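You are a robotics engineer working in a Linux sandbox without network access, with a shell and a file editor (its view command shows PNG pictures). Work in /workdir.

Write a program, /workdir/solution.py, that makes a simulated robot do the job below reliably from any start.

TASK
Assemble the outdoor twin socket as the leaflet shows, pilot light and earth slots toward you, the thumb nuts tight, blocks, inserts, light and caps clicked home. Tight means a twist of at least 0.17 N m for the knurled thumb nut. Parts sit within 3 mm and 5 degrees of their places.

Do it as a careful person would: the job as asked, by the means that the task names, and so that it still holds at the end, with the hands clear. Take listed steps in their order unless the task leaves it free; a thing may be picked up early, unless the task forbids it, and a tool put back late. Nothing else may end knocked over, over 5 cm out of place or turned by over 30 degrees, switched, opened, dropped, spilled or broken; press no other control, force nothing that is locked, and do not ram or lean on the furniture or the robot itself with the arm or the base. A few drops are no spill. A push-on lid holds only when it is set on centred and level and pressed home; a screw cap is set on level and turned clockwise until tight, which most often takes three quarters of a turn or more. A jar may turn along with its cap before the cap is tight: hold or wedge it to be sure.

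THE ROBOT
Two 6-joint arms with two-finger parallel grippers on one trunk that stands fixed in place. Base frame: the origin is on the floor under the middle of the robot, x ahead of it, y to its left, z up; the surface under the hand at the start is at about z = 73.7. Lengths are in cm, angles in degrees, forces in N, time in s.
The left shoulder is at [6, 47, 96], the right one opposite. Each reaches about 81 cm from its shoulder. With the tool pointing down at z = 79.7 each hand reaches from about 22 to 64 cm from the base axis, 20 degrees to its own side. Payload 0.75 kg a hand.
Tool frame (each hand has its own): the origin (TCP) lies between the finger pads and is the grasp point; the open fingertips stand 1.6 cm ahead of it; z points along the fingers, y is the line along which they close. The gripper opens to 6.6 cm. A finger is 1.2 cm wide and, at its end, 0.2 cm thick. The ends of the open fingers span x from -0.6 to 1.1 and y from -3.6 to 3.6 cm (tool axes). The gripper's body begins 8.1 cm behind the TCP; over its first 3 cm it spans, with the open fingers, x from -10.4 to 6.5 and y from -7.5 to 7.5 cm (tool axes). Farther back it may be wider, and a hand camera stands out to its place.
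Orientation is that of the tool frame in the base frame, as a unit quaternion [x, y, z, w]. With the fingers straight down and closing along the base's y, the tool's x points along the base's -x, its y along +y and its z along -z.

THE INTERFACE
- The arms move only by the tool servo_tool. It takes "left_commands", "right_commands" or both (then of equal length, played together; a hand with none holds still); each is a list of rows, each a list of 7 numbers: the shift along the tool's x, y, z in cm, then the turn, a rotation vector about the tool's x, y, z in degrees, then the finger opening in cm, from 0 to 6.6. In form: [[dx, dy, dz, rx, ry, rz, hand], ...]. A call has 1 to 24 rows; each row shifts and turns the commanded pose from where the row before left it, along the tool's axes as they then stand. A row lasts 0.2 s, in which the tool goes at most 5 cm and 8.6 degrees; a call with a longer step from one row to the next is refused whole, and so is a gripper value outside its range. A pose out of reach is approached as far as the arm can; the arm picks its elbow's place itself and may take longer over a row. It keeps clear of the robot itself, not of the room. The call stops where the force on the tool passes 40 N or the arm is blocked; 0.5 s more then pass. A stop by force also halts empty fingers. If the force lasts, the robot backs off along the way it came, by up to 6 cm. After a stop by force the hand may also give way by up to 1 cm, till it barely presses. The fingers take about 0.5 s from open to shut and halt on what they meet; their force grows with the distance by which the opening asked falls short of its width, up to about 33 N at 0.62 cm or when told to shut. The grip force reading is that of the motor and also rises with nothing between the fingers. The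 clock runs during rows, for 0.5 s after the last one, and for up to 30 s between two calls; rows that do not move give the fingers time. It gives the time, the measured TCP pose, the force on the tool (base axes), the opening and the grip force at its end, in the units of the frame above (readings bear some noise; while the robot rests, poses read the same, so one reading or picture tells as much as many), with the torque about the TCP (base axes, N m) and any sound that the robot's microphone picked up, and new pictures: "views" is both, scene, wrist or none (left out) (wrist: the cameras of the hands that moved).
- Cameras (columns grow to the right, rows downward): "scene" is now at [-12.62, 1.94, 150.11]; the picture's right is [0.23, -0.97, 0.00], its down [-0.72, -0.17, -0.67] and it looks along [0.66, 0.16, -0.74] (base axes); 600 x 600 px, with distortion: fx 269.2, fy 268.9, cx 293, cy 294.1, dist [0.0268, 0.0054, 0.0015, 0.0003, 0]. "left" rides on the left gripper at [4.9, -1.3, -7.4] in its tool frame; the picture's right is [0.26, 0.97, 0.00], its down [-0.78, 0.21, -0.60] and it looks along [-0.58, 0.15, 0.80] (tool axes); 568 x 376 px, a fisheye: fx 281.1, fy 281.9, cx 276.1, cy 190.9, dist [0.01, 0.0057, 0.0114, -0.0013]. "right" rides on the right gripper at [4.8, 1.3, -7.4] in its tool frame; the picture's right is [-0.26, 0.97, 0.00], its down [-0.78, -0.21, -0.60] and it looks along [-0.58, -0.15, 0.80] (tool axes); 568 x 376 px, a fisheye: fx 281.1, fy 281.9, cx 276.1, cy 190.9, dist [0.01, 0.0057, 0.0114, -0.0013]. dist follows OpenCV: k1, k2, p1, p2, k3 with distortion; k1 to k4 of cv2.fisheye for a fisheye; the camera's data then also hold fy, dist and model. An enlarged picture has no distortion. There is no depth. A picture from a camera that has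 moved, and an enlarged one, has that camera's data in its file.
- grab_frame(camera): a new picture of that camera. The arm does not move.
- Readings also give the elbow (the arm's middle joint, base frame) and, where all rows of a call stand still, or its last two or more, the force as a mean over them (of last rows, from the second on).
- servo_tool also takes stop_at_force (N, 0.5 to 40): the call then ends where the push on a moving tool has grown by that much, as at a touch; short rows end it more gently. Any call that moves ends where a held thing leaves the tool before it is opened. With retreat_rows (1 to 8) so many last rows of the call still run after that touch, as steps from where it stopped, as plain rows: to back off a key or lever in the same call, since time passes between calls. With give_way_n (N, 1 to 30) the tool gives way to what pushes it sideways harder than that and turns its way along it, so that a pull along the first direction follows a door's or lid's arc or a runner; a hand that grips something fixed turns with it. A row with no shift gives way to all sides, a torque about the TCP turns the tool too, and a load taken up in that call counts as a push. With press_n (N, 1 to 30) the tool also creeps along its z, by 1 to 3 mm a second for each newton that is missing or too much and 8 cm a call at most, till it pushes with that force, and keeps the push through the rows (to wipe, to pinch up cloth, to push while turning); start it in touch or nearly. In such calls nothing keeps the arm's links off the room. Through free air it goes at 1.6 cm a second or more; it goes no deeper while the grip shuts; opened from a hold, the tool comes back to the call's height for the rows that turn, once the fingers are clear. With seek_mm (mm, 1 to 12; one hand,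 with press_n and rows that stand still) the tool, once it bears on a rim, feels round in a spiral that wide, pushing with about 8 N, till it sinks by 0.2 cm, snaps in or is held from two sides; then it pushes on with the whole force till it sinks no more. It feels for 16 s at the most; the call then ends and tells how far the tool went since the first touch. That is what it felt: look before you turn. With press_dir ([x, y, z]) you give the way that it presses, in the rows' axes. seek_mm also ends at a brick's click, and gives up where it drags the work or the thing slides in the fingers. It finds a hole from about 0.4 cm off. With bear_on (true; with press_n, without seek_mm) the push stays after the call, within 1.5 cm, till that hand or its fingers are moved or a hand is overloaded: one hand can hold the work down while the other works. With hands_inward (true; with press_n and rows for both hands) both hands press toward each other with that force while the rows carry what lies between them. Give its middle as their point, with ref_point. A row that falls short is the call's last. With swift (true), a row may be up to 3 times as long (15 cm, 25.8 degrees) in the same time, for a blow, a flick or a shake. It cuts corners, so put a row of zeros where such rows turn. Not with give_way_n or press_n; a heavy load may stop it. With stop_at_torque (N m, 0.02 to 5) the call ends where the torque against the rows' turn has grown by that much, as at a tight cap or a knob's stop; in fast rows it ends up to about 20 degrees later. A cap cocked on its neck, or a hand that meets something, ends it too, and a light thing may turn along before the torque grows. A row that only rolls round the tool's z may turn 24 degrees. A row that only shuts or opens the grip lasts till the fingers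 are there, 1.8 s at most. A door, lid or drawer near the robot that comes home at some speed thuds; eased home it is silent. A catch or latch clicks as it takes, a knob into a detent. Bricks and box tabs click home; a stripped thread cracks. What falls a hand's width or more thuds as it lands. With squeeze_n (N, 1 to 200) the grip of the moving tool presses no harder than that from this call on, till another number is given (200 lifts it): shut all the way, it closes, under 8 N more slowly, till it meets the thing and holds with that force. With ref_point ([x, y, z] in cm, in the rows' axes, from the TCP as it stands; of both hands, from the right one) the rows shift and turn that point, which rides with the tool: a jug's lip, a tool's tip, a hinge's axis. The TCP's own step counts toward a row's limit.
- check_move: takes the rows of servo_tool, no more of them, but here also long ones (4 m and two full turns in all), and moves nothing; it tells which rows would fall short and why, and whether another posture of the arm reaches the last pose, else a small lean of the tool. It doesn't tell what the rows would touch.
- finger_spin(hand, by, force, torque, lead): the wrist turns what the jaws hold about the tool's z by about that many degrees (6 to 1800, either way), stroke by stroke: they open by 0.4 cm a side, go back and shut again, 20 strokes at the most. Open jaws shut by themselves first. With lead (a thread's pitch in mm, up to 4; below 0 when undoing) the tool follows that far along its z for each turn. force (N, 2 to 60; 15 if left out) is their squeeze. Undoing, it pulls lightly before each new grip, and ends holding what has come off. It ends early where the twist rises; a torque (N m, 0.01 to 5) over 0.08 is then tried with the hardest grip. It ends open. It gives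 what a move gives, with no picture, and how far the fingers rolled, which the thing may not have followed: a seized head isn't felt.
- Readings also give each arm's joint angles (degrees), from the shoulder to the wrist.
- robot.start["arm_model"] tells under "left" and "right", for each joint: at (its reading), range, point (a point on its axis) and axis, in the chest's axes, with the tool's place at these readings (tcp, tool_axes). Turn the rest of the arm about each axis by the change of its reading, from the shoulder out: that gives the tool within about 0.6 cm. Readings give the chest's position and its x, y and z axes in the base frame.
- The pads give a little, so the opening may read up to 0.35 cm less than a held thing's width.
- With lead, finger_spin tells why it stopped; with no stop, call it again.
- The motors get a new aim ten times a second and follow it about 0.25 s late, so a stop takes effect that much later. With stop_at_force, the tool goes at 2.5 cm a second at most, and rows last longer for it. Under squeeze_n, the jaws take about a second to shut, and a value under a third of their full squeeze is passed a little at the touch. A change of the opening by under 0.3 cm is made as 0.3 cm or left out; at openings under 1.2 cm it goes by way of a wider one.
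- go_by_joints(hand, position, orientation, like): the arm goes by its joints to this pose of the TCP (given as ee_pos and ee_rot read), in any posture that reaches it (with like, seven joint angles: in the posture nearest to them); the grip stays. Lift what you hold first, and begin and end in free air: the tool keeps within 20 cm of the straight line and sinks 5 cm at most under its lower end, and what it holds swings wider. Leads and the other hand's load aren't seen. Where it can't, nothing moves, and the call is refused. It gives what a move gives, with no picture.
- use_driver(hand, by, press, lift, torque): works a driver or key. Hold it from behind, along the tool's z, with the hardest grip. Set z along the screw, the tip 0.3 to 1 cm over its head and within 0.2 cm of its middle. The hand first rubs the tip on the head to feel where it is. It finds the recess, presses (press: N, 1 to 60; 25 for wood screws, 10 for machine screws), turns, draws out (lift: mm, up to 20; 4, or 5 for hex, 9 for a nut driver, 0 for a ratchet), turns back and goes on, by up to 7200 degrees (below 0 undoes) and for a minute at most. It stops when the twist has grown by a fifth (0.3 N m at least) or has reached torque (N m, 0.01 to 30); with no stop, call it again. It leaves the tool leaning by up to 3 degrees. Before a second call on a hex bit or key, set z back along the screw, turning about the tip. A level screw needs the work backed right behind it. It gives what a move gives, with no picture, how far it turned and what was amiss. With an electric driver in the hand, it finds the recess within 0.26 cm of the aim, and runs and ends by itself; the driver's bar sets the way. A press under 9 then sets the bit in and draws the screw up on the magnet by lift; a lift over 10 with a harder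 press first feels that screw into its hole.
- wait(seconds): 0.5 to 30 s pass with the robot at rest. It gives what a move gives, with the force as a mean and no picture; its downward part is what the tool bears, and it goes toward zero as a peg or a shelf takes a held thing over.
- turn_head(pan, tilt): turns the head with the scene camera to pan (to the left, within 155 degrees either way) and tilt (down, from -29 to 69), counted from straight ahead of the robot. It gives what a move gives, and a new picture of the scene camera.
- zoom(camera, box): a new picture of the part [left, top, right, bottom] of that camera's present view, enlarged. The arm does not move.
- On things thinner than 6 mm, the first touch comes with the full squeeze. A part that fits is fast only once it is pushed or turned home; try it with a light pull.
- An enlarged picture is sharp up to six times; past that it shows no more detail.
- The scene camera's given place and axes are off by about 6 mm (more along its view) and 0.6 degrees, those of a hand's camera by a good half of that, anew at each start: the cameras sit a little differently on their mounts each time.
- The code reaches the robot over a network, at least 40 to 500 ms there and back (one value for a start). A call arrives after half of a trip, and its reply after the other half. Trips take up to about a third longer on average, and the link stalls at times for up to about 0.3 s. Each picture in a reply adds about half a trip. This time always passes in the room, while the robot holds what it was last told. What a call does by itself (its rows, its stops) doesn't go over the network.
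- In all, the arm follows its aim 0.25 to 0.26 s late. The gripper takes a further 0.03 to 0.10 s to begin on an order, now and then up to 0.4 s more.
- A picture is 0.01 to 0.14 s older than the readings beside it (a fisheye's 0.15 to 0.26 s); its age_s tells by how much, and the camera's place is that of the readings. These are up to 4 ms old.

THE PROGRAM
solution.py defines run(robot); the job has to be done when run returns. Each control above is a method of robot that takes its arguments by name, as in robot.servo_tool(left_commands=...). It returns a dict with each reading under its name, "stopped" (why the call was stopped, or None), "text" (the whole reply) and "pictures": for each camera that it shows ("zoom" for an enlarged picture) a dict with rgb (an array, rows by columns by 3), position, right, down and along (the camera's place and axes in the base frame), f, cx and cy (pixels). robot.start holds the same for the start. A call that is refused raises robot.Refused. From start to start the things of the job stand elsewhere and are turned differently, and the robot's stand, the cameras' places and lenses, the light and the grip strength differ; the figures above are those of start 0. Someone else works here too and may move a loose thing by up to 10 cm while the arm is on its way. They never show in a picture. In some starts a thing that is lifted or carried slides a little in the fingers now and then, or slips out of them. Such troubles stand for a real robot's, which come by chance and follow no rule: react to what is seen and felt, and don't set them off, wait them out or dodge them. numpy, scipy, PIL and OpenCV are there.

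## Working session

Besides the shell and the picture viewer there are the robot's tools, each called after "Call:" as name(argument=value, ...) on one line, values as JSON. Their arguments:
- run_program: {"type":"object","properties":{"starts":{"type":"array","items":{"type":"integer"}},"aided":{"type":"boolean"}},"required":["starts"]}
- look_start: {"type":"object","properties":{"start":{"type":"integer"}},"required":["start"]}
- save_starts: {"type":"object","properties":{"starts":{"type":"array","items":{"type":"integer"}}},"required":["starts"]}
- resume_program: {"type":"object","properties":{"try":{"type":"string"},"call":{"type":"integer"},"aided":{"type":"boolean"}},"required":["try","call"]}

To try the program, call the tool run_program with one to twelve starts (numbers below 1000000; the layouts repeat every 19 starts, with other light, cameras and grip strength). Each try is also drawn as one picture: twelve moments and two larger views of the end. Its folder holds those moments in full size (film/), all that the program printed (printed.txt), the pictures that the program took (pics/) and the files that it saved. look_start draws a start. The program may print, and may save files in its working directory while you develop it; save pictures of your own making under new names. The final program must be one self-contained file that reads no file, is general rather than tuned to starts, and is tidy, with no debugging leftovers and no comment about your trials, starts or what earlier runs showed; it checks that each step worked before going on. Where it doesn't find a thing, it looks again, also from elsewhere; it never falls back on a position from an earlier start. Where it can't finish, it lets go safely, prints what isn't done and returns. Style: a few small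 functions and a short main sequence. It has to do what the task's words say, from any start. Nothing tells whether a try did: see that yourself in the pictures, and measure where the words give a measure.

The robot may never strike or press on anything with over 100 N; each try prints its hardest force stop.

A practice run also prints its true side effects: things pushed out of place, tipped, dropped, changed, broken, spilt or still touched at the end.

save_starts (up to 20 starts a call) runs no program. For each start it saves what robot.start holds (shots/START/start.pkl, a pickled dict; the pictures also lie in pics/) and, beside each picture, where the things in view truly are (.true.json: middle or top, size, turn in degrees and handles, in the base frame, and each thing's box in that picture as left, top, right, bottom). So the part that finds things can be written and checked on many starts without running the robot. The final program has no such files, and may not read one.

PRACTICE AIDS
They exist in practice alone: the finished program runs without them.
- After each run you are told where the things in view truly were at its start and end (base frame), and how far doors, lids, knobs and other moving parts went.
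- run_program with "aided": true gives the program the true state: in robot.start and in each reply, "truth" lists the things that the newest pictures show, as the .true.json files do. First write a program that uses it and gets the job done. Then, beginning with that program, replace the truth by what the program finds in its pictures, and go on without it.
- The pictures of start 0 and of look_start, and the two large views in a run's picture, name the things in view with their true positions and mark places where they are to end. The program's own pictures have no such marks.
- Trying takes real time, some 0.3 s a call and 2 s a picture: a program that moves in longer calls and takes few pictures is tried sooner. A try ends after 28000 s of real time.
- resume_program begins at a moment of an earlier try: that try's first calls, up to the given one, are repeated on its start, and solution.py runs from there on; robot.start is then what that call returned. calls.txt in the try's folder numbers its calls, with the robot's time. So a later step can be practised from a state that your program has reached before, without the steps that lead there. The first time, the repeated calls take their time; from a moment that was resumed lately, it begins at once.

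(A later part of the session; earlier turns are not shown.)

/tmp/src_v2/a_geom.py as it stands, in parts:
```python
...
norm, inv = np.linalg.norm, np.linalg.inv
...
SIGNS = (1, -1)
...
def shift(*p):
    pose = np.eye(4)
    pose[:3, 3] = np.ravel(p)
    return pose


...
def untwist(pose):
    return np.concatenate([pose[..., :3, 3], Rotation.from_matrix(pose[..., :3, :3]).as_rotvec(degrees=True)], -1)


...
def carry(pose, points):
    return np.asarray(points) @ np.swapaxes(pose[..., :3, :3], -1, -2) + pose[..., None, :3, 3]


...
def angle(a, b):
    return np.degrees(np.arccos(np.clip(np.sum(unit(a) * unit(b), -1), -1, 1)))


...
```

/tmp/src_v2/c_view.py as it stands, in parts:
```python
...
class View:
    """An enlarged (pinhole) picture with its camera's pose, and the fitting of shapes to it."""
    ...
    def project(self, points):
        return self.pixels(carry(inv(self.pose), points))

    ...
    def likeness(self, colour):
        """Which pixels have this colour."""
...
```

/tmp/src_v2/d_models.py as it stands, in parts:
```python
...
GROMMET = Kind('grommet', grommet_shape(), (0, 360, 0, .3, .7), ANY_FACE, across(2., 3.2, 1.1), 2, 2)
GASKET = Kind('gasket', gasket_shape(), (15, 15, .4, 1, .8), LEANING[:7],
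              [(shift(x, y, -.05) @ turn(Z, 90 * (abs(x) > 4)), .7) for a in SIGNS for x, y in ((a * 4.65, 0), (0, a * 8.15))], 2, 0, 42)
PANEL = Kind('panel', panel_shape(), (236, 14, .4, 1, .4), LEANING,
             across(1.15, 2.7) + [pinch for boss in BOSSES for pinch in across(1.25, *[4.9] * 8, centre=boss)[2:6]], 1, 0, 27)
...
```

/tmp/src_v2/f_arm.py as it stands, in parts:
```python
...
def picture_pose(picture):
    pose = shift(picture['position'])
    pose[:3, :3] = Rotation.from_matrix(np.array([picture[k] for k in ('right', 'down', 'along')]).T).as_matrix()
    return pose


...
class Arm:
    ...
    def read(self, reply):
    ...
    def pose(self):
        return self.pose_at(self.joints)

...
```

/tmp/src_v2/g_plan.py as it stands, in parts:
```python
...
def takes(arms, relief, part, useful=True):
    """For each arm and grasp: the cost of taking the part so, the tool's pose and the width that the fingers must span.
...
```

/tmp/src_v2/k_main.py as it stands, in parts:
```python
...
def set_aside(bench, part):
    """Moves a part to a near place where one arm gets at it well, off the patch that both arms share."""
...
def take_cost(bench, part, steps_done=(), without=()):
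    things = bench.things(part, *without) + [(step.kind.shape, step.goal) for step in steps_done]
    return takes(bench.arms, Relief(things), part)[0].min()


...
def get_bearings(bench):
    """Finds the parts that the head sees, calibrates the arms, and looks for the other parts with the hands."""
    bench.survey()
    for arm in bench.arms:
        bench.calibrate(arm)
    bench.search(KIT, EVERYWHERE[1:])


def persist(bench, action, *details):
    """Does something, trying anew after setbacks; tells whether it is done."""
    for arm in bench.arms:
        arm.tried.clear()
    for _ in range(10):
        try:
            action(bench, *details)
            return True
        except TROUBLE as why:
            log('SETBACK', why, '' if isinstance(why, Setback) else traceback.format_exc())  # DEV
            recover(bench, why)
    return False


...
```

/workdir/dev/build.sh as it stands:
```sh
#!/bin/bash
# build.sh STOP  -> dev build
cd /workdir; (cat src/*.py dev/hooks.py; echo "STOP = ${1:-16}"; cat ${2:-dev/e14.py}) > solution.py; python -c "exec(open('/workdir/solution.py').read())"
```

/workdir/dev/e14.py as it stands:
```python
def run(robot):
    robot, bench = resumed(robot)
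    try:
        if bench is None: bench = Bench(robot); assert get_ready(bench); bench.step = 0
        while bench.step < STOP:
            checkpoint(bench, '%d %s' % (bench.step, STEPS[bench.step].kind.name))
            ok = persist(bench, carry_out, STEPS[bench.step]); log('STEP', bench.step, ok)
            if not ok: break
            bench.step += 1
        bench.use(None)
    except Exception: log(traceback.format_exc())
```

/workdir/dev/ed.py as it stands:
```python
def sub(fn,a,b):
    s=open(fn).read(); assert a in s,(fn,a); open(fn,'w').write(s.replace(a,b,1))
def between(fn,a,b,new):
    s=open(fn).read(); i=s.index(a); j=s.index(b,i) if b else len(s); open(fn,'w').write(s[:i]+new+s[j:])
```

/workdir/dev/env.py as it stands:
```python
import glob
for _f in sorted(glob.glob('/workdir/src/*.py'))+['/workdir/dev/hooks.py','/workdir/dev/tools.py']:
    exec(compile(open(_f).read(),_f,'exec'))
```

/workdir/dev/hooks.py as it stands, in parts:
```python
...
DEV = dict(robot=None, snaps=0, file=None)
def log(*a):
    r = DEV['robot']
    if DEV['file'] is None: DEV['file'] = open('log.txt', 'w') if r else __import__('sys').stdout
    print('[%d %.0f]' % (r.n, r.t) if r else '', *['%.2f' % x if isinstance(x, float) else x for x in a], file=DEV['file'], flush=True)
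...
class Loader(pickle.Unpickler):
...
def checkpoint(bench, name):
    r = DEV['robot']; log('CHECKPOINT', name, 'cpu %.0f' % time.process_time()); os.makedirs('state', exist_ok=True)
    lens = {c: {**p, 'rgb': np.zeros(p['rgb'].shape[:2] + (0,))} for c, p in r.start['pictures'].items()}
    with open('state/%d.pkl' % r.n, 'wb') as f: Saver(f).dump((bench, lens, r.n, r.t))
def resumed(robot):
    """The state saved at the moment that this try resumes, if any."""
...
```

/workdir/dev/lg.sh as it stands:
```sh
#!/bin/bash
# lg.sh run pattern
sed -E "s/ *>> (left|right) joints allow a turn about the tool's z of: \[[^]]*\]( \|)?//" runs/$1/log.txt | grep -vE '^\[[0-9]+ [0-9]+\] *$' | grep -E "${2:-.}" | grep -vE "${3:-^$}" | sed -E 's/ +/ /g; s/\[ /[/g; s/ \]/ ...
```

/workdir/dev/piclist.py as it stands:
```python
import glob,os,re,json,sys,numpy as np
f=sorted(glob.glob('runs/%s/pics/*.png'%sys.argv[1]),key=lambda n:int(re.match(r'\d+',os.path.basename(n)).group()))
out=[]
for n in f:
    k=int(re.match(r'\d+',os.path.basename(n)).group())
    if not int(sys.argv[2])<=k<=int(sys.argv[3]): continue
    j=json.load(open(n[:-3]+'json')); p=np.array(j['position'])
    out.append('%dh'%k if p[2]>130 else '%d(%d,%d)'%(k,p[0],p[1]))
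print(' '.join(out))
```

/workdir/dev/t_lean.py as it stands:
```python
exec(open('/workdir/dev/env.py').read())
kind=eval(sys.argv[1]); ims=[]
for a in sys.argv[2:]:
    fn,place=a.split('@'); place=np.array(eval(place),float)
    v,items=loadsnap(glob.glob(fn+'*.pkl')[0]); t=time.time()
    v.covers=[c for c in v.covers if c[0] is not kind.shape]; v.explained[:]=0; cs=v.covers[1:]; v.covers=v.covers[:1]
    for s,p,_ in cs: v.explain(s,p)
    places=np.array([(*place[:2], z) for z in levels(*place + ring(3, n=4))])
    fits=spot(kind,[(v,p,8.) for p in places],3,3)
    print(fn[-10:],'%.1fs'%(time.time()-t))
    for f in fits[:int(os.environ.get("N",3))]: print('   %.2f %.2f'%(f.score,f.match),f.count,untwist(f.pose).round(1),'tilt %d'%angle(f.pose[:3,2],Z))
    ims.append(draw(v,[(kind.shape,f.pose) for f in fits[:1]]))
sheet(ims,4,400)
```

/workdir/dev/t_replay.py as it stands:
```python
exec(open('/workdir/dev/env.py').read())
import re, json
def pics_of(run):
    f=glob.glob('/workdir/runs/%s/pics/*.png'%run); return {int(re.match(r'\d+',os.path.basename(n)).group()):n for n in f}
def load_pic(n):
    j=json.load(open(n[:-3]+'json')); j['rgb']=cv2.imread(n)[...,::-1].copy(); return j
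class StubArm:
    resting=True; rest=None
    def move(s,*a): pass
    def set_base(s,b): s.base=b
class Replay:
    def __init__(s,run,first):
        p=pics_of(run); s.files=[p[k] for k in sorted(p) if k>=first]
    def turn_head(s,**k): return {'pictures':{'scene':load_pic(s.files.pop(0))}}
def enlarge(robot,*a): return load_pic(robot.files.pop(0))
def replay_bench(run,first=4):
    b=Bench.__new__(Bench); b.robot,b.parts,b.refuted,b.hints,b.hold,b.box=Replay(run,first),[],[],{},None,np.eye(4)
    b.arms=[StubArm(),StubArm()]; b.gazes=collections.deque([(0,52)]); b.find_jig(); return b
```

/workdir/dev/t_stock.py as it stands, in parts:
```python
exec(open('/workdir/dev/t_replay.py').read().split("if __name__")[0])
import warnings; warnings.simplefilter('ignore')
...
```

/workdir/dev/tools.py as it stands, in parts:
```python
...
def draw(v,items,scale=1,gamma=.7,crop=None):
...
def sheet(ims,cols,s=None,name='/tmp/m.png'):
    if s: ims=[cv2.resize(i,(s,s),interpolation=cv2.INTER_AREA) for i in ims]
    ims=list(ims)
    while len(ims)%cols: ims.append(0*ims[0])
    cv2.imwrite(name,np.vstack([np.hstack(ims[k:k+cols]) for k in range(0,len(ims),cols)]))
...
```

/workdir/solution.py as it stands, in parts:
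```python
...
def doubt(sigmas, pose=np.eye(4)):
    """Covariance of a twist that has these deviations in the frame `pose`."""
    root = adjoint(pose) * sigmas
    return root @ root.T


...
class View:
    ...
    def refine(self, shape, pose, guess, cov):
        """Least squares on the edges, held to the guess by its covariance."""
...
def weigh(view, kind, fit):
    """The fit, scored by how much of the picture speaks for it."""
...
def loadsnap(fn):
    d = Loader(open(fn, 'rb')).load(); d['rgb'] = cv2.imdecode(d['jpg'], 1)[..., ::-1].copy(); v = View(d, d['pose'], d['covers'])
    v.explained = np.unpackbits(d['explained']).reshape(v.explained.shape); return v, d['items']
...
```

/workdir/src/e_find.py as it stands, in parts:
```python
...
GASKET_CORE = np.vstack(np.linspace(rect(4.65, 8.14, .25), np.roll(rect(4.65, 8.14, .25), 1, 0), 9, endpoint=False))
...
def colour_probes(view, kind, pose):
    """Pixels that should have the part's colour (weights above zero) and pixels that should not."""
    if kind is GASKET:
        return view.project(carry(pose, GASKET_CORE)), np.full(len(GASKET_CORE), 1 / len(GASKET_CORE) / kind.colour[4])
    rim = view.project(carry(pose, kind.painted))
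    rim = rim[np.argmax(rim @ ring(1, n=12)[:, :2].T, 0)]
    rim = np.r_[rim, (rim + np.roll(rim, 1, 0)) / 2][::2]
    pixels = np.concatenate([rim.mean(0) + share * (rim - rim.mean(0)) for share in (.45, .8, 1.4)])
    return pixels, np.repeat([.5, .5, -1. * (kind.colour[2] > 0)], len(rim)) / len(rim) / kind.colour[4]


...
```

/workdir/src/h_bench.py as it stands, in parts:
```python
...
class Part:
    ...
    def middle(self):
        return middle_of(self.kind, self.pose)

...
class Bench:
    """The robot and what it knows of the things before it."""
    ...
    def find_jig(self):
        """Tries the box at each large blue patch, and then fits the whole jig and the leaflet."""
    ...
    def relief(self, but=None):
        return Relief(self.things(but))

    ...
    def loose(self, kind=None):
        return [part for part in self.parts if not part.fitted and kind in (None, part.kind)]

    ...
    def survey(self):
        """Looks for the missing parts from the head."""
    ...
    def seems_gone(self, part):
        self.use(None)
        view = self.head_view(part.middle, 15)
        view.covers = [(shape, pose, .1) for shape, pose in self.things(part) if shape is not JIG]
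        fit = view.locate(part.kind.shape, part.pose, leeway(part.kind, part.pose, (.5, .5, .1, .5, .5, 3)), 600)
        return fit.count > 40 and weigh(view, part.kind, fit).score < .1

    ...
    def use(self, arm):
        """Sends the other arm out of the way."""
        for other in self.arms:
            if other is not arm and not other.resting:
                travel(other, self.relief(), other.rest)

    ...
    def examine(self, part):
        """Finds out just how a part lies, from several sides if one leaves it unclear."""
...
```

```bash
cd /workdir; cat > dev/e19.py <<'E'
def run(robot):
    robot, bench = resumed(robot)
    try:
        bench = Bench(robot); bench.find_jig(); get_bearings(bench); bench.step = 0
        part = max(bench.loose(GROMMET), key=lambda p: p.middle[0]); first = part.pose
        for k in range(4):
            part.pose = first
            log('EX', bench.examine(part), part.middle, untwist(part.pose), 'cost', take_cost(bench, part))
            checkpoint(bench, 'ex')
            log('GONE?', bench.seems_gone(part))
        set_aside(bench, part)
        bench.use(None)
    except Exception: log(traceback.format_exc())
E
dev/build.sh 0 dev/e19.py
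```

```text
(no output)
```

Call:
run_program(starts=[215], aided=true)

```text
start 215: the program ran to its end; ended at 232 s after 94 calls; force stops 0; side effects: none; picture: runs/041_start215/film.png
truly, at the start (base frame, cm): orange gasket middle [34.1, 27.8, 75.7], turned -91.0 degrees; blue socket panel middle [49.1, 27.5, 76.5], turned -91.0 degrees; grey cable grommet middle [37.6, -17.7, 75.8], turned 99.0 degrees; grey cable grommet middle [55.2, 2.0, 75.8], turned -87.0 degrees; red terminal block middle [29.9, -21.4, 75.1], turned 163.0 degrees; blue terminal block middle [26.1, -28.9, 75.1], turned 27.0 degrees; green terminal block middle [27.0, -13.4, 75.1], turned -125.0 degrees; knurled thumb nut middle [55.9, -21.5, 74.9], turned 80.0 degrees; knurled thumb nut middle [27.1, -6.0, 74.9], turned 77.0 degrees; knurled thumb nut middle [41.9, -19.9, 74.9], turned -101.0 degrees; knurled thumb nut middle [40.8, -27.6, 74.9], turned 56.0 degrees; cream socket insert middle [44.7, -36.1, 75.0], turned 8.0 degrees; grey weather cap middle [35.9, -11.5, 75.5], turned 82.0 degrees; cream socket insert middle [49.8, -18.4, 76.0], turned -116.0 degrees; grey weather cap middle [30.2, 0.8, 75.5], turned -150.0 degrees; red pilot light middle [39.1, -23.4, 75.1], turned -19.0 degrees
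truly, at the end (base frame, cm): orange gasket middle [34.1, 27.8, 75.7], turned -91.0 degrees; blue socket panel middle [49.1, 27.5, 76.5], turned -91.0 degrees; grey cable grommet middle [37.6, -17.7, 75.8], turned 99.0 degrees; grey cable grommet middle [55.2, 2.0, 75.8], turned -87.0 degrees; red terminal block middle [29.9, -21.4, 75.1], turned 163.0 degrees; blue terminal block middle [26.1, -28.9, 75.1], turned 27.0 degrees; green terminal block middle [27.0, -13.4, 75.1], turned -125.0 degrees; knurled thumb nut middle [55.9, -21.5, 74.9], turned 80.0 degrees; knurled thumb nut middle [27.1, -6.0, 74.9], turned 77.0 degrees; knurled thumb nut middle [41.9, -19.9, 74.9], turned -101.0 degrees; knurled thumb nut middle [40.8, -27.6, 74.9], turned 56.0 degrees; cream socket insert middle [44.7, -36.1, 75.0], turned 8.0 degrees; grey weather cap middle [35.9, -11.5, 75.5], turned 82.0 degrees; cream socket insert middle [49.8, -18.4, 76.0], turned -116.0 degrees; grey weather cap middle [30.2, 0.8, 75.5], turned -150.0 degrees; red pilot light middle [39.1, -23.4, 75.1], turned -19.0 degrees
```

```bash
cd /workdir; dev/lg.sh 041_start215 . 'fingers|_box|found|settle' | head -50
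```

```text
[9 9] jig [43.62 2.28 74.09 -0.35 -0.14 -1.4] 0.83 leaflet [22.4 -11. -1. 0. 0. 10.]
[38 79] calibrated left [43.6 3.48 74.1 -0.05 0.03 -1.57] [-0.46 0.16 0.23 0.69 -1.24 -0.04] [0.2 0.28 0.22 0.13 0.11 0.01]
[59 121] calibrated right [43.06 3.56 74.47 -0.08 -0.06 -1.67] [-0.55 -0.52 0.3 1.38 1.59 0.95] [-0.48 0.29 0.06 -0.15 -0.12 -0.27]
[62 128] #025_examine grommet tilt 0 [0.5 0.9 0.3 0.6 0.23 0.49]
[62 128] EX True [11.64 -1.34 1.54] [11.64 -1.34 -0. 0.03 -0.03 94.03] cost inf
[62 128] CHECKPOINT ex cpu 58
[66 145] GONE? False
[70 154] #026_examine grommet tilt 0 [0.54 0.95 0.33 0.63 0.22 0.48]
[70 154] EX True [11.68 -1.38 1.53] [11.68 -1.38 -0.01 -0.17 0.12 93.96] cost inf
[70 154] CHECKPOINT ex cpu 67
[74 171] GONE? False
[78 180] #027_examine grommet tilt 0 [0.51 0.96 0.32 0.63 0.25 0.51]
[78 180] EX True [11.62 -1.36 1.45] [11.61 -1.36 -0.09 0.01 0.15 93.91] cost inf
[78 180] CHECKPOINT ex cpu 76
[82 197] GONE? False
[86 206] #028_examine grommet tilt 0 [0.53 0.95 0.33 0.63 0.22 0.48]
[86 206] EX True [11.69 -1.4 1.52] [11.69 -1.4 -0.02 -0.14 0.12 93.94] cost inf
[86 206] CHECKPOINT ex cpu 85
[90 223] GONE? False
[94 232] #029_examine grommet tilt 0 [0.54 0.96 0.32 0.63 0.25 0.51]
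[94 232] Traceback (most recent call last):
 File "solution.py", line 2087, in run
 set_aside(bench, part)
 ~~~~~~~~~^^^^^^^^^^^^^
 File "solution.py", line 1788, in set_aside
 hold, pose = fetch(bench, part, goals)
 ~~~~~^^^^^^^^^^^^^^^^^^^^
 File "solution.py", line 1770, in fetch
 plan = plan_moves(bench.arms, bench.relief(part), part, goals)
 File "solution.py", line 1154, in plan_moves
 raise Setback('no grasp takes it to its place')
<run_path>.Setback: no grasp takes it to its place
```

```bash
cd /workdir; dev/lg.sh 041_start215 'found|HINT' | tail -11; echo; dev/lg.sh 040_start215 'found|HINT' | tail -7
```

```text
[18 9] found nut [-2.08 -31.38 0.64] tilt 0 score 0.48
[18 9] found nut [-16.2 -10.03 0.63] tilt 0 score 0.48
[18 9] found nut [-1.09 -23.56 0.64] tilt 0 score 0.47
[18 9] found nut [12.97 -24.85 0.64] tilt 0 score 0.44
[18 9] found cap [-7.26 -15.35 1.26] tilt 0 score 0.48
[18 9] found cap [-13.28 -3.12 1.27] tilt 0 score 0.47
[18 9] found insert [6.7 -21.95 1.71] tilt 0 score 0.53
[18 9] found insert [2. -39.78 0.72] tilt 0 score 0.50
[18 9] found light [-3.89 -27.19 0.79] tilt 89 score 0.24
[18 9] found grommet [11.73 -1.43 1.55] tilt 0 score 0.47
[18 9] found grommet [-5.52 -21.44 1.58] tilt 0 score 0.40

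[18 9] found cap [-7.25 -15.35 1.27] tilt 0 score 0.47
[18 9] found cap [-13.28 -3.1 1.27] tilt 0 score 0.47
[18 9] found insert [6.71 -21.95 1.71] tilt 0 score 0.54
[18 9] found insert [2. -39.78 0.72] tilt 0 score 0.49
[18 9] found light [-3.83 -27.2 0.78] tilt 82 score 0.25
[18 9] found grommet [11.77 -1.42 1.52] tilt 0 score 0.48
[18 9] found grommet [-5.51 -21.43 1.58] tilt 0 score 0.38
```

```bash
cd /workdir; cat > /tmp/t4.py <<'E'
exec(open('/workdir/dev/env.py').read())
DEV['robot']=None
import types
DEV['robot']=types.SimpleNamespace(n=0,t=0); DEV['file']=sys.stdout
b=Loader(open('runs/041_start215/state/62.pkl','rb')).load()[0]
part = max(b.loose(GROMMET), key=lambda p: p.middle[0]); p0=part.pose
print(p0, np.linalg.det(p0), [len(a.tried) for a in b.arms], b.leaflet[:3,3])
for d in ((0,0,0),(.1,-.1,0),(.13,-.08,0),(-.3,0,0),(.3,0,0),(0,.3,0),(0,-.3,0)):
    part.pose=shift(d)@p0; t=time.time(); c,tools,_=takes(b.arms,b.relief(part),part); k=np.unravel_index(c.argmin(),c.shape)
    print(d,c.min(1),np.isfinite(c).sum(1),take_cost(b,part,without=b.parts),tools[k][:3,2],GROMMET.widths[k[1]],'%.1f'%(time.time()-t))
print([(p.kind.name,p.middle.round(1)) for p in b.parts])
E
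python /tmp/t4.py
```

```text
[[-0.07  -0.998  0.    11.641]
 [ 0.998 -0.07  -0.001 -1.34 ]
 [ 0.001  0.     1.    -0.003]
 [ 0.     0.     0.     1.   ]] 1.0000000000000002 [0, 0] [ 22.4 -11.   -1. ]
(0, 0, 0) [inf inf] [0 0] 3.834695193701575 [ 0.    -0.001  1.   ] 3.2 6.0
(0.1, -0.1, 0) [inf inf] [0 0] 4.167792788551527 [ 0.    -0.001  1.   ] 3.2 6.0
(0.13, -0.08, 0) [inf inf] [0 0] 4.208291084261491 [ 0.    -0.001  1.   ] 3.2 6.0
(-0.3, 0, 0) [inf inf] [0 0] 3.9757181642336907 [ 0.    -0.001  1.   ] 3.2 5.9
(0.3, 0, 0) [  inf 27.72] [0 2] 4.5032487285905916 [ 0.162  0.574 -0.803] 3.2 5.9
(0, 0.3, 0) [inf inf] [0 0] 4.265232228680494 [ 0.    -0.001  1.   ] 3.2 5.9
(0, -0.3, 0) [inf inf] [0 0] 3.7773682573597136 [ 0.    -0.001  1.   ] 3.2 6.1
[('panel', array([ 5. , 24. ,  2.2])), ('gasket', array([15.1, -1. ,  5. ])), ('red block', array([-13.2, -25.5,   0.8])), ('blue block', array([-16.7, -33. ,   0.8])), ('green block', array([-16.2, -17.4,   0.8])), ('nut', array([ -2.1, -31.4,   0.6])), ('nut', array([-16.2, -10. ,   0.6])), ('nut', array([ -1.1, -23.6,   0.6])), ('nut', array([ 13. , -24.9,   0.6])), ('cap', array([ -7.3, -15.4,   1.3])), ('cap', array([-13.3,  -3.1,   1.3])), ('insert', array([  6.7, -22. ,   1.7])), ('insert', array([  2. , -39.8,   0.7])), ('light', array([ -3.9, -27.2,   0.8])), ('grommet', array([11.6, -1.6,  1.5])), ('grommet', array([ -5.5, -21.4,   1.6]))]
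```

```bash
cd /workdir; dev/lg.sh 041_start215 'found (gasket|panel)'; dev/lg.sh 040_start215 'found (gasket|panel)'; cat > /tmp/t2.py <<'E'
exec(open('/workdir/dev/t_replay.py').read())
KIT={PANEL:1,GASKET:1}
b=replay_bench('041_start215'); t=time.time(); b.survey(); print(time.time()-t)
for p in sorted(b.hints,key=b.hints.get,reverse=True):
    if p.kind in (GASKET,) and b.hints[p]>.05: print(p.kind.name,'%.2f'%b.hints[p],p.middle,'tilt %d'%angle(p.pose[:3,2],Z))
P=pics_of('041_start215'); ims=[]
for k in (15,17):
    pic=load_pic(P[k]); v=View(pic,inv(b.jig)@picture_pose(pic))
    ims+=[draw(v,[(GASKET.shape,b.parts[1].pose)]),np.dstack([v.likeness(GASKET.colour).astype('u1')*255]*3)]
sheet(ims,4,450)
E
python /tmp/t2.py 2>&1 | cut -c1-150 | tail -14
```

```text
[18 9] found panel [5.03 24.03 2.22] tilt 0 score 0.41
[18 9] found gasket [15.1 -0.96 4.98] tilt 45 score 0.56
[18 9] found panel [5.04 24.04 2.22] tilt 0 score 0.41
[18 9] found gasket [18.76 -19.95 4.97] tilt 45 score 0.52
 jig [43.622  2.279 74.094 -0.35  -0.143 -1.397] 0.83 leaflet [ 22.4 -11.   -1.    0.    0.   10. ]
 found panel [ 5.028 24.033  2.225] tilt 0 score 0.41
 found gasket [15.104 -0.959  4.977] tilt 45 score 0.56
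14.82961654663086
gasket 0.56 [15.104 -0.959  4.977] tilt 45
gasket 0.56 [14.151 -1.126  5.994] tilt 44
gasket 0.51 [-10.061  23.999   1.467] tilt 0
gasket 0.40 [ 18.635 -20.789   5.252] tilt 45
gasket 0.35 [-10.513  23.719   2.195] tilt 1
gasket 0.08 [23.381 -8.807  4.971] tilt 44
```

View /tmp/m.png

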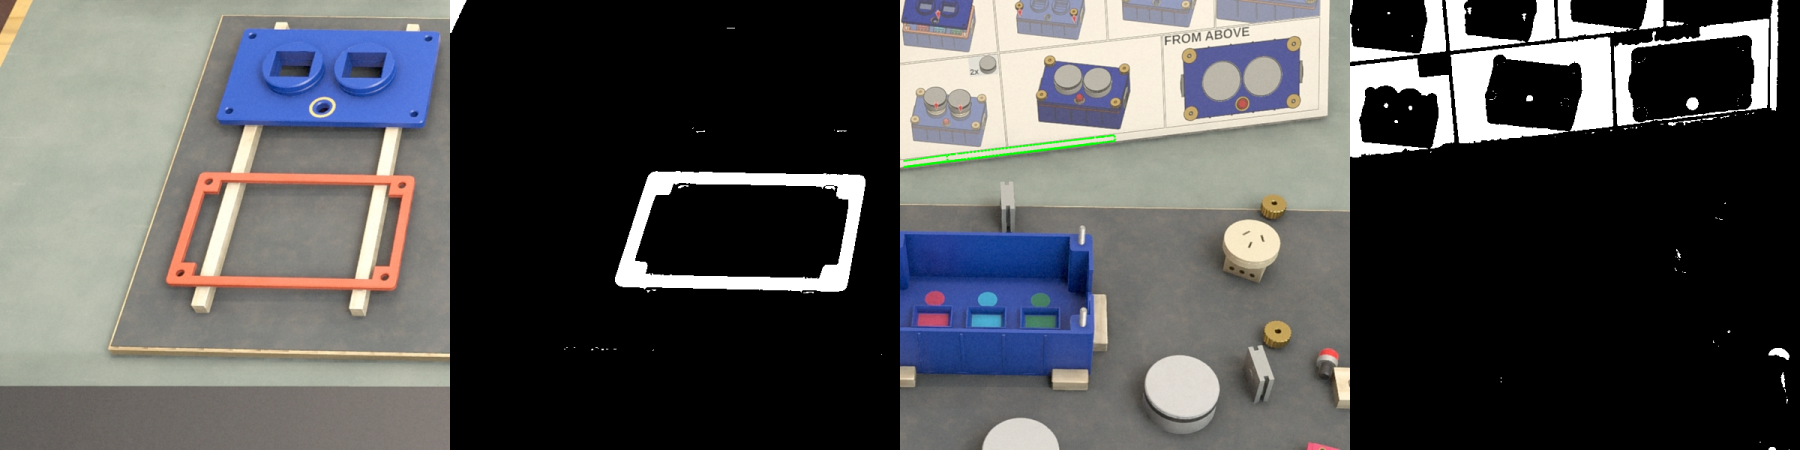

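```bash
cd /workdir; python - <<'E'
exec(open('dev/ed.py').read())
sub('src/e_find.py','''        return view.project(carry(pose, GASKET_CORE)), np.full(len(GASKET_CORE), 1 / len(GASKET_CORE) / kind.colour[4])
''','''        pixels = view.project(carry(pose, np.r_[GASKET_CORE, .6 * GASKET_CORE]))
        return pixels, np.repeat(SIGNS, len(GASKET_CORE)) / len(GASKET_CORE) / kind.colour[4]
''')
E
python /tmp/t2.py | tail -6; ls shots | tr '\n' ' '; cat > dev/t_surveys.py <<'E'
exec(open('/workdir/dev/t_replay.py').read())
import io
runs={}
for r in sorted(glob.glob('/workdir/runs/0[2-9]*')):
    r=os.path.basename(r); P=pics_of(r)
    h=[k for k in sorted(P) if 0<k<24 and json.load(open(P[k][:-3]+'json'))['position'][2]>130]
    if len(h)==16 and h[-1]-h[0]==15: runs[int(r.split('start')[1])]=(r,h[0])
todo=sorted(runs.items(),reverse=True)[int(sys.argv[1])::2]; print(len(todo),flush=True)
os.makedirs(sys.argv[2],exist_ok=True)
for start,(r,first) in todo:
    DEV['file']=io.StringIO(); b=replay_bench(r,first); b.survey()
    json.dump(dict(run=r,jig=b.jig.tolist(),leaflet=untwist(b.leaflet).tolist(),hints=[(p.kind.name,p in b.parts,s,p.middle.tolist(),float(angle(p.pose[:3,2],Z))) for p,s in b.hints.items()]),open('%s/%d.json'%(sys.argv[2],start),'w'))
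E
(python dev/t_surveys.py 0 /tmp/sv1 > /tmp/sv1_0.txt 2>&1 &) ; (python dev/t_surveys.py 1 /tmp/sv1 > /tmp/sv1_1.txt 2>&1 &); sleep 100; cat /tmp/sv1_?.txt; ls /tmp/sv1; ls shots/3/pics; python -c "
import json;d=json.load(open('shots/3/pics/000_scene.true.json'));print(str(d)[:700])"
```

```text
 jig [43.622  2.279 74.094 -0.35  -0.143 -1.397] 0.83 leaflet [ 22.4 -11.   -1.    0.    0.   10. ]
 found panel [ 5.028 24.033  2.225] tilt 0 score 0.41
 found gasket [-10.061  23.999   1.467] tilt 0 score 0.51
15.225301027297974
gasket 0.51 [-10.061  23.999   1.467] tilt 0
gasket 0.37 [-10.431  23.769   2.063] tilt 0
0 1 10 11 12 13 14 15 16 17 18 2 23 27 3 32 4 46 5 6 7 8 9 11
10
213.json
214.json
215.json
217.json
000_left.json
000_left.png
000_left.true.json
000_right.json
000_right.png
000_right.true.json
000_scene.json
000_scene.png
000_scene.true.json
{'time_s': 0.0, 'things': [{'name': 'orange gasket', 'centre': [41.8, 28.9, 77.3], 'size': [17.0, 10.0, 0.5], 'yaw': -97.0, 'tilt': 0, 'foot_top_z': [77.0, 77.5], 'box': [166, 276, 226, 305]}, {'name': 'blue socket panel', 'centre': [56.7, 27.1, 78.0], 'size': [17.0, 10.0, 2.0], 'yaw': -97.0, 'tilt': 0, 'foot_top_z': [77.0, 79.0], 'box': [181, 244, 235, 268]}, {'name': 'grey cable grommet', 'centre': [36.3, -7.8, 77.4], 'size': [1.1, 3.2, 3.1], 'yaw': 116.0, 'tilt': 0, 'foot_top_z': [75.8, 78.9], 'box': [306, 293, 315, 307]}, {'name': 'grey cable grommet', 'centre': [59.4, 3.8, 77.4], 'size': [1.1, 3.2, 3.1], 'yaw': -125.0, 'tilt': 0, 'foot_top_z': [75.8, 78.9], 'box': [270, 243, 278, 251]},
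```

```bash
cd /workdir; cat > dev/t_surveys_cmp.py <<'E'
import json,glob,sys,numpy as np,os
for f in sorted(glob.glob(sys.argv[1]+'/*.json')):
    s=int(os.path.basename(f)[:-5]); d=json.load(open(f)); J=np.linalg.inv(d['jig']); tr=[]
    for t in glob.glob('/workdir/shots/%d/pics/*.true.json'%(s%19)): tr+=json.load(open(t))['things']
    def real(name,m):
        return any(all(w in t['name'] for w in name.split()) and np.linalg.norm((J@[*t['centre'],1])[:2]-m[:2])<3.5 for t in tr)
    H=[(n,a,sc,np.array(m),t,real(n,np.array(m))) for n,a,sc,m,t in d['hints']]
    found=[h for h in H if h[1]]; weakest=sorted(found,key=lambda h:h[2])[:2]; fake=sorted([h for h in H if not h[5]],key=lambda h:-h[2])[:3]
    print(s,len(found),'weak',' '.join('%s %.2f'%(h[0],h[2]) for h in weakest),'| false',' '.join('%s%s %.2f (%d,%d)'%('ADMITTED '*h[1],h[0],h[2],*h[3][:2]) for h in fake))
E
sleep 400; ls /tmp/sv1 | wc -l; cat /tmp/sv1_?.txt; python dev/t_surveys_cmp.py /tmp/sv1
```

```text
21
11
10
107 16 weak red block 0.28 blue block 0.35 | false nut 0.20 (-2,9) insert 0.18 (-9,16) insert 0.17 (-8,16)
111 16 weak light 0.30 blue block 0.32 | false nut 0.24 (-3,8) insert 0.17 (-12,16) cap 0.15 (8,1)
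113 16 weak blue block 0.37 light 0.38 | false insert 0.19 (20,10) insert 0.18 (20,10) cap 0.16 (6,-28)
115 15 weak red block 0.34 cap 0.38 | false insert 0.15 (-10,16) insert 0.15 (19,-35) insert 0.13 (-11,28)
117 15 weak red block 0.32 light 0.34 | false nut 0.22 (1,-37) insert 0.22 (-4,-34) insert 0.20 (-4,-34)
120 16 weak light 0.23 blue block 0.34 | false insert 0.21 (-17,-33) insert 0.19 (-18,-33) grommet 0.19 (19,10)
123 16 weak light 0.23 blue block 0.32 | false nut 0.16 (0,-18) insert 0.16 (-10,16) nut 0.16 (-1,-18)
139 16 weak light 0.23 blue block 0.32 | false ADMITTED insert 0.54 (6,-21) ADMITTED insert 0.54 (2,-39) insert 0.52 (1,-39)
144 15 weak green block 0.36 light 0.36 | false nut 0.20 (-2,18) insert 0.20 (7,-33) insert 0.16 (7,-33)
201 15 weak light 0.34 green block 0.36 | false insert 0.20 (-7,-33) insert 0.18 (7,-33) nut 0.17 (-4,17)
202 16 weak red block 0.34 blue block 0.35 | false grommet 0.22 (12,-10) insert 0.21 (-11,17) insert 0.21 (-11,17)
203 16 weak blue block 0.28 light 0.37 | false nut 0.24 (-1,9) nut 0.20 (-1,9) grommet 0.18 (19,6)
207 16 weak light 0.37 blue block 0.39 | false cap 0.21 (9,2) cap 0.13 (1,-41) insert 0.13 (-11,28)
211 16 weak blue block 0.30 grommet 0.35 | false insert 0.24 (-5,-34) insert 0.22 (-8,-33) insert 0.19 (-6,-33)
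212 15 weak red block 0.32 light 0.32 | false insert 0.22 (-4,-34) insert 0.20 (-18,-33) insert 0.20 (-18,-33)
213 15 weak light 0.28 green block 0.38 | false insert 0.15 (-10,16) nut 0.15 (-1,9) insert 0.12 (-11,16)
214 15 weak red block 0.30 light 0.36 | false cap 0.21 (8,0) cap 0.17 (-13,0) grommet 0.16 (21,3)
215 16 weak light 0.24 blue block 0.31 | false nut 0.27 (19,9) nut 0.18 (19,9) insert 0.16 (-11,16)
217 16 weak light 0.28 red block 0.41 | false nut 0.25 (-3,8) insert 0.18 (-11,17) insert 0.17 (-10,17)
24 14 weak grommet 0.29 light 0.32 | false insert 0.24 (-11,16) insert 0.21 (-10,16) cap 0.17 (21,9)
25 16 weak light 0.23 blue block 0.32 | false ADMITTED insert 0.55 (6,-21) ADMITTED insert 0.53 (2,-39) ADMITTED gasket 0.52 (-10,24)
```

```bash
cd /workdir; python - <<'E'
exec(open('dev/ed.py').read())
f='dev/t_surveys.py'
sub(f,"if len(h)==16 and h[-1]-h[0]==15:","if len(h)>=13 and h[-1]-h[0]==len(h)-1:")
sub(f,"    DEV['file']=io.StringIO(); b=replay_bench(r,first); b.survey()\n","""    if os.path.exists('%s/%d.json'%(sys.argv[2],start)): continue
    try: DEV['file']=io.StringIO(); b=replay_bench(r,first); b.survey()
    except Exception as e: print(r,repr(e),flush=True); continue
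""")
f='dev/t_surveys_cmp.py'
sub(f,"    def real(name,m):","""    p=[t for t in tr if 'socket panel' in t['name']][0]; a=np.radians(p['yaw']+90); R=np.array([[np.cos(a),np.sin(a)],[-np.sin(a),np.cos(a)]])
    def real(name,m):""")
sub(f,"(J@[*t['centre'],1])[:2]-m[:2])<3.5","R@(np.subtract(t['centre'],p['centre'])[:2])+(5,24)-m[:2])<2")
E
(python dev/t_surveys.py 0 /tmp/sv1 > /tmp/sv1_0.txt 2>&1 &) ; (python dev/t_surveys.py 1 /tmp/sv1 > /tmp/sv1_1.txt 2>&1 &); sleep 560; cat /tmp/sv1_?.txt; ls /tmp/sv1 | wc -l
```

```text
13
12
25
```

```bash
cd /workdir; for i in $(seq 56); do pgrep -f t_surveys.py >/dev/null || break; sleep 10; done; ls /tmp/sv1 | wc -l; python dev/t_surveys_cmp.py /tmp/sv1 > /tmp/cmp1.txt; awk '{print $2}' /tmp/cmp1.txt | sort | uniq -c; grep -E 'ADMITTED|^[0-9]+ 1[0-4]|false [a-z ]+ 0\.(2[6-9]|[3-9])' /tmp/cmp1.txt
```

```text
25
      2 14
     10 15
     13 16
19 15 weak red block 0.33 blue block 0.34 | false cap 0.29 (3,-13) cap 0.23 (3,-12) cap 0.23 (4,-14)
215 16 weak light 0.24 blue block 0.31 | false nut 0.27 (19,9) panel 0.24 (2,22) nut 0.18 (19,9)
24 14 weak grommet 0.29 light 0.32 | false insert 0.24 (-11,16) insert 0.21 (-10,16) gasket 0.20 (-11,23)
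31 14 weak red block 0.31 nut 0.33 | false grommet 0.25 (21,8) grommet 0.23 (21,8) grommet 0.23 (21,8)
```

```bash
cd /workdir; python dev/piclist.py 038_start206 0 30; python dev/piclist.py 039_start218 0 30; ls runs/038_start206/pics | head -20 | tr '\n' ' '; for r in runs/03[2-6]*; do echo -n "$(ls $r/pics 2>/dev/null | wc -l) "; done
```

```text
0h 0(22,7) 0(31,-19) 4h 5h 6h 7h 8h 9h 10h 11h 12h 13h 14h 15h 16h 17h 18h 20h 25(46,-2) 29(50,13)
0h 0(28,8) 0(26,-14) 4h 5h 6h 7h 8h 9h 10h 11h 12h 13h 14h 16h 17h 18h 19h 20h 25(47,-1) 30(34,11)
000_left.json 000_left.png 000_right.json 000_right.png 000_scene.json 000_scene.png 004_scene.json 004_scene.png 005_zoom.json 005_zoom.png 006_zoom.json 006_zoom.png 007_zoom.json 007_zoom.png 008_zoom.json 008_zoom.png 009_zoom.json 009_zoom.png 010_zoom.json 010_zoom.png 568 460 542 590 506 472 498 554 468 450 578 486 402 854 442 426 470 426 972 942 720 672 1164 884 1010 1012 500 676 694 698 
```

```bash
cd /workdir; sed -i 's/if len(h)>=13 and h\[-1\]-h\[0\]==len(h)-1:/if len(h)>=13:/' dev/t_surveys.py; (python dev/t_surveys.py 0 /tmp/sv1 > /tmp/sv1_0.txt 2>&1 &) ; (python dev/t_surveys.py 1 /tmp/sv1 > /tmp/sv1_1.txt 2>&1 &); sleep 570; cat /tmp/sv1_?.txt; ls /tmp/sv1 | wc -l
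```

```text
42
42
53
```

```bash
cd /workdir; for i in $(seq 56); do pgrep -f 't_surveys.py [01]' >/dev/null || break; sleep 10; done; ls /tmp/sv1 | wc -l; python dev/t_surveys_cmp.py /tmp/sv1 > /tmp/cmp1.txt; awk '{print $2}' /tmp/cmp1.txt | sort | uniq -c; grep -E 'ADMITTED|^[0-9]+ 1[0-4]|false [a-z ]+ 0\.(2[6-9]|[3-9])' /tmp/cmp1.txt
```

```text
81
      2 14
     35 15
     44 16
114 15 weak red block 0.33 blue block 0.35 | false panel 0.29 (2,22) grommet 0.21 (-3,20) grommet 0.19 (-3,20)
126 16 weak red block 0.32 blue block 0.36 | false nut 0.27 (-3,8) nut 0.18 (-6,-28) cap 0.18 (9,-3)
136 15 weak light 0.28 red block 0.30 | false panel 0.29 (2,22) insert 0.21 (-18,-33) insert 0.21 (-18,-33)
19 15 weak red block 0.33 blue block 0.34 | false cap 0.29 (3,-13) cap 0.23 (3,-12) cap 0.23 (4,-14)
215 16 weak light 0.24 blue block 0.31 | false nut 0.27 (19,9) panel 0.24 (2,22) nut 0.18 (19,9)
24 14 weak grommet 0.29 light 0.32 | false insert 0.24 (-11,16) insert 0.21 (-10,16) gasket 0.20 (-11,23)
31 14 weak red block 0.31 nut 0.33 | false grommet 0.25 (21,8) grommet 0.23 (21,8) grommet 0.23 (21,8)
70 16 weak blue block 0.29 grommet 0.35 | false nut 0.29 (-8,17) insert 0.21 (-10,33) gasket 0.20 (-11,23)
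95 15 weak blue block 0.35 red block 0.36 | false panel 0.28 (2,22) cap 0.18 (3,-12) cap 0.17 (3,-12)
```

```bash
cd /workdir; pgrep -f 't_surveys.py [01]'; for r in runs/03[3-6]*; do grep -H -B1 'found gasket' $r/log.txt | grep -A1 peer | cut -c1-130; done; dev/lg.sh 033_start132 'peer' | head -4; diff -r /tmp/src_v2 src | grep '^[<>]' | cut -c1-170
```

```text
runs/034_start137/log.txt-[1027 1779]    #218_peer (-14, -3, 0)
runs/034_start137/log.txt:[1029 1782] found gasket [ 1.86 -3.17 13.18] tilt 44 score 0.18
runs/034_start139/log.txt-[663 1012]    #135_peer [-0.19  1.39 11.53]
runs/034_start139/log.txt:[674 1022] found gasket [1.34 3.08 3.63] tilt 4 score 0.28
[377 690] #099_peer [-1.82 4.86 10.96]
[433 796] #111_peer [4.9 -1.81 6.93]
[448 820] #112_peer (11, -5, 0)
[454 835] #113_peer (11, 6, 0)
<         return view.project(carry(pose, GASKET_CORE)), np.full(len(GASKET_CORE), 1 / len(GASKET_CORE) / kind.colour[4])
>         pixels = view.project(carry(pose, np.r_[GASKET_CORE, .6 * GASKET_CORE]))
>         return pixels, np.repeat(SIGNS, len(GASKET_CORE)) / len(GASKET_CORE) / kind.colour[4]
> def fits_for(kind, guesses):
>     """Fits for these (view, pose) guesses of one part. A grommet has much the same outline on each edge, so all are tried."""
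>     fits = [(seat_fit(view, kind, pose), view) for view, pose in guesses]
>     best, view = max(fits, key=lambda pair: pair[0].score)
>     others = best.pose @ kind.lookalikes[:3] if kind is GROMMET and best.score > .12 else []
>     return [fit for fit, _ in fits] + [seat_fit(view, kind, pose) for pose in others]
> 
> 
<     return sorted((seat_fit(view, kind, pose) for group in groups for view, pose in group), key=lambda fit: -fit.score)
>     return sorted((fit for group in groups for fit in fits_for(kind, group)), key=lambda fit: -fit.score)
< EVERYWHERE = [None, *NOOKS, *((x, y, 0) for y in (-16, -29, -42, -3, 10, 23, 36) for x in (-14, -1, 12))]
> OUTSKIRTS = [(0, -51, TABLE), (14, -51, TABLE), (-14, -51, TABLE), (24, -48, TABLE)]      # the bare table beside the mat
> EVERYWHERE = [None, *NOOKS, *OUTSKIRTS, *((x, y, 0) for y in (-16, -29, -42, -3, 10, 23, 36) for x in (-14, -1, 12))]
>     def glance(self, place):
>         """Looks for the missing parts round a place from the head."""
>         self.use(None)
>         self.collect([self.explained(self.head_view(place, 17))], [place], 7.5)
> 
<                 self.survey() if place is None else self.peer(place)
>                 self.survey() if place is None else (self.glance if place in OUTSKIRTS else self.peer)(place)
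```

```bash
cd /workdir; A="runs/033_start132/snaps/099@-1.8,4.9,0 runs/033_start132/snaps/111@4.9,-1.8,0 runs/034_start139/snaps/135@-.2,1.4,0 runs/034_start137/snaps/218@-14,-3,0"; echo OLD; sed 's#/workdir/src#/tmp/src_v2#' dev/env.py > /tmp/env_v2.py; sed 's#/workdir/dev/env.py#/tmp/env_v2.py#' dev/t_lean.py > /tmp/t_lean_v2.py; N=1 python /tmp/t_lean_v2.py GASKET $A; echo NEW; N=1 python dev/t_lean.py GASKET $A
```

```text
OLD
/snaps/099 2.2s
   0.39 0.78 387 [ -2.5   5.7   3.6 -21.  -28.1 -84.4] tilt 31
/snaps/111 2.3s
   0.05 0.44 256 [-2.2  3.8  1.   4.2 -8.  93.9] tilt 8
/snaps/135 2.2s
   0.45 0.78 408 [ -0.8   2.9   5.7  -0.   -0.  132.9] tilt 0
/snaps/218 0.2s
NEW
/snaps/099 2.4s
   0.39 0.78 387 [ -2.5   5.7   3.6 -21.  -28.1 -84.4] tilt 31
/snaps/111 2.4s
   0.27 0.85 253 [ -2.5   5.7   3.7 -25.1  20.6  90.9] tilt 29
/snaps/135 2.2s
   0.45 0.78 408 [ -0.8   2.9   5.7  -0.   -0.  132.9] tilt 0
/snaps/218 0.2s
```

View /tmp/m.png

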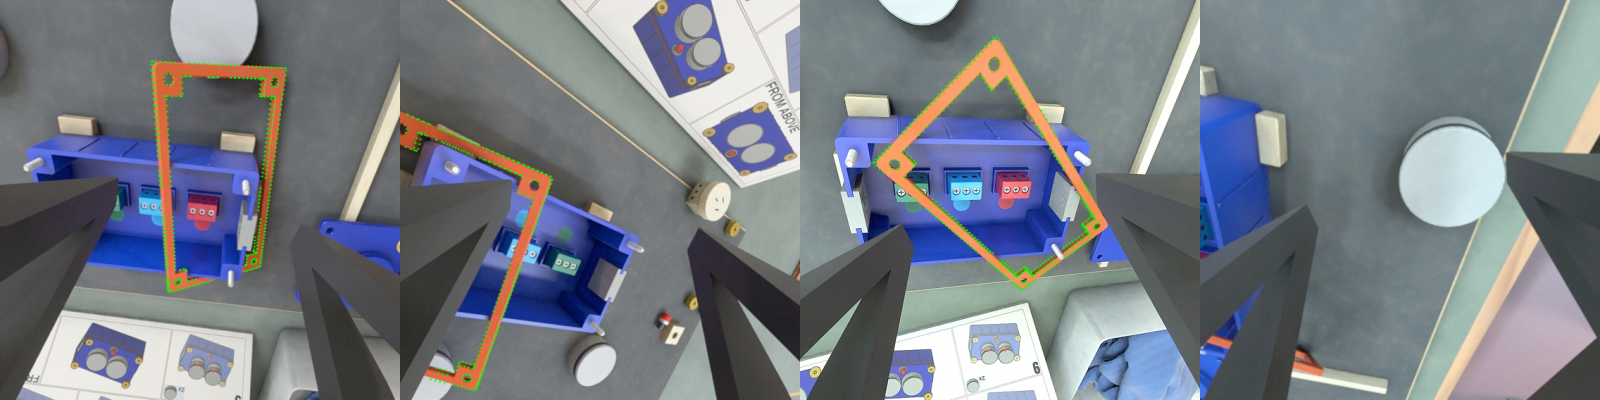

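```bash
cd /workdir; cat > /tmp/t5.py <<'E'
exec(open('/workdir/dev/env.py').read())
import re
out=[]
for r in sorted(glob.glob('runs/03[2-6]*')):
    for m in re.finditer(r'#(\d+_inspect) gasket (\S+) (\d+) (\S+)',open(r+'/log.txt').read()):
        try: v,items=loadsnap('%s/snaps/%s.pkl'%(r,m[1]))
        except Exception: continue
        f=v.refine(GASKET.shape,items[0][1],items[0][1],doubt([.1,.1,.2,2,2,2])); out.append('%s>%.2f'%(m[4],weigh(v,GASKET,f).score))
print(' '.join(out))
E
python /tmp/t5.py; python - <<'E'
exec(open('dev/ed.py').read())
sub('src/k_main.py','''    for _ in range(10):
        try:
            action''','''    for _ in range(14):
        try:
            action''')
E
dev/final.sh; python dev/unused.py; cp solution.py dev/final_v3.py; md5sum solution.py
```

```text
0.45>0.42 0.39>0.35 0.46>0.46 0.39>0.36 0.44>0.44 0.44>0.44 0.40>0.40 0.41>0.40 0.41>0.40 0.45>0.44 0.45>0.45 0.37>0.38 0.44>0.45 0.19>-0.07 0.19>-0.13 0.20>-0.14 0.40>0.40 0.47>0.46 0.44>0.43 0.44>0.44 -0.08>-0.13 -0.09>-0.09 -0.12>-0.17 -0.13>-0.17 -0.07>-0.11 -0.01>-0.06 0.15>0.18 -0.13>-0.17 0.43>0.43 -0.12>-0.15 -0.10>-0.18 0.41>0.37 0.39>0.38 0.47>0.45 0.44>0.45 0.43>0.43 0.45>0.45 -0.08>-0.17 0.51>0.51 0.41>0.41 0.47>0.47
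 1970 12382 96645 solution.py
unused ['_', '__init__', 'run']
unused attrs []
undefined []
longest line 137
[]
1c29a26e28835c24fcbc6c76fc731070  solution.py
```

Call:
run_program(starts=[213], aided=true)

```text
start 213: the program ran to its end; ended at 2356 s after 1256 calls; force stops 0; side effects: none; picture: runs/042_start213/film.png
truly, at the start (base frame, cm): orange gasket middle [36.3, 29.0, 76.9], turned -85.0 degrees; blue socket panel middle [51.3, 30.3, 77.6], turned -85.0 degrees; grey cable grommet middle [57.3, 2.9, 77.0], turned 141.0 degrees; grey cable grommet middle [44.7, -5.9, 77.0], turned 6.0 degrees; red terminal block middle [37.0, -28.8, 76.2], turned -128.0 degrees; blue terminal block middle [32.9, -22.8, 76.2], turned -149.0 degrees; green terminal block middle [32.6, -13.8, 76.2], turned 122.0 degrees; knurled thumb nut middle [62.1, -12.6, 76.1], turned -8.0 degrees; knurled thumb nut middle [62.9, -4.6, 76.1], turned -141.0 degrees; knurled thumb nut middle [45.0, -26.9, 76.1], turned -26.0 degrees; knurled thumb nut middle [49.8, -28.5, 76.1], turned 161.0 degrees; cream socket insert middle [61.0, 16.6, 77.1], turned -80.0 degrees; grey weather cap middle [63.1, -19.5, 76.7], turned 135.0 degrees; cream socket insert middle [52.3, -35.2, 76.1], turned 141.0 degrees; grey weather cap middle [32.9, -2.7, 76.7], turned 173.0 degrees; red pilot light middle [46.4, -17.4, 76.2], turned -36.0 degrees
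truly, at the end (base frame, cm): orange gasket middle [45.6, 6.6, 81.5], turned 99.0 degrees; blue socket panel middle [45.6, 6.6, 82.7], turned -81.0 degrees; grey cable grommet middle [44.4, 14.9, 79.7], turned 99.0 degrees; grey cable grommet middle [46.8, -1.6, 79.7], turned -82.0 degrees; red terminal block middle [44.9, 11.0, 77.1], turned 98.0 degrees; blue terminal block middle [45.6, 6.7, 77.1], turned -82.0 degrees; green terminal block middle [46.3, 2.3, 77.1], turned -82.0 degrees; knurled thumb nut middle [50.8, -0.2, 83.2], turned 48.0 degrees; knurled thumb nut middle [40.4, 13.6, 83.2], turned 2.0 degrees; knurled thumb nut middle [48.5, 14.8, 83.2], turned 166.0 degrees; knurled thumb nut middle [42.7, -1.5, 83.2], turned -179.0 degrees; cream socket insert middle [46.1, 3.7, 83.1], turned -81.0 degrees; grey weather cap middle [45.2, 9.6, 83.8], turned 153.0 degrees; grey weather cap middle [46.1, 3.7, 83.8], turned 165.0 degrees; red pilot light middle [42.1, 6.1, 82.7], turned -177.0 degrees
blue block: clicked
red block: clicked
green block: clicked
grommet: down and level
  Setback: it is not where it was.
grommet: down and level
gasket: down and level
panel: down and level
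nut: tight at 0.30 N m
nut: tight at 0.29 N m
  Setback: stopped in row 5 (left hand): the held thing left the tool; the commanded pose is now the measured one.
  Setback: stopped in row 5 (left hand): the held thing left the tool; the commanded pose is now the measured one.
nut: tight at 0.34 N m
nut: tight at 0.29 N m
insert: clicked
insert: clicked
light: clicked
cap: clicked
cap: clicked
The socket is assembled.
```

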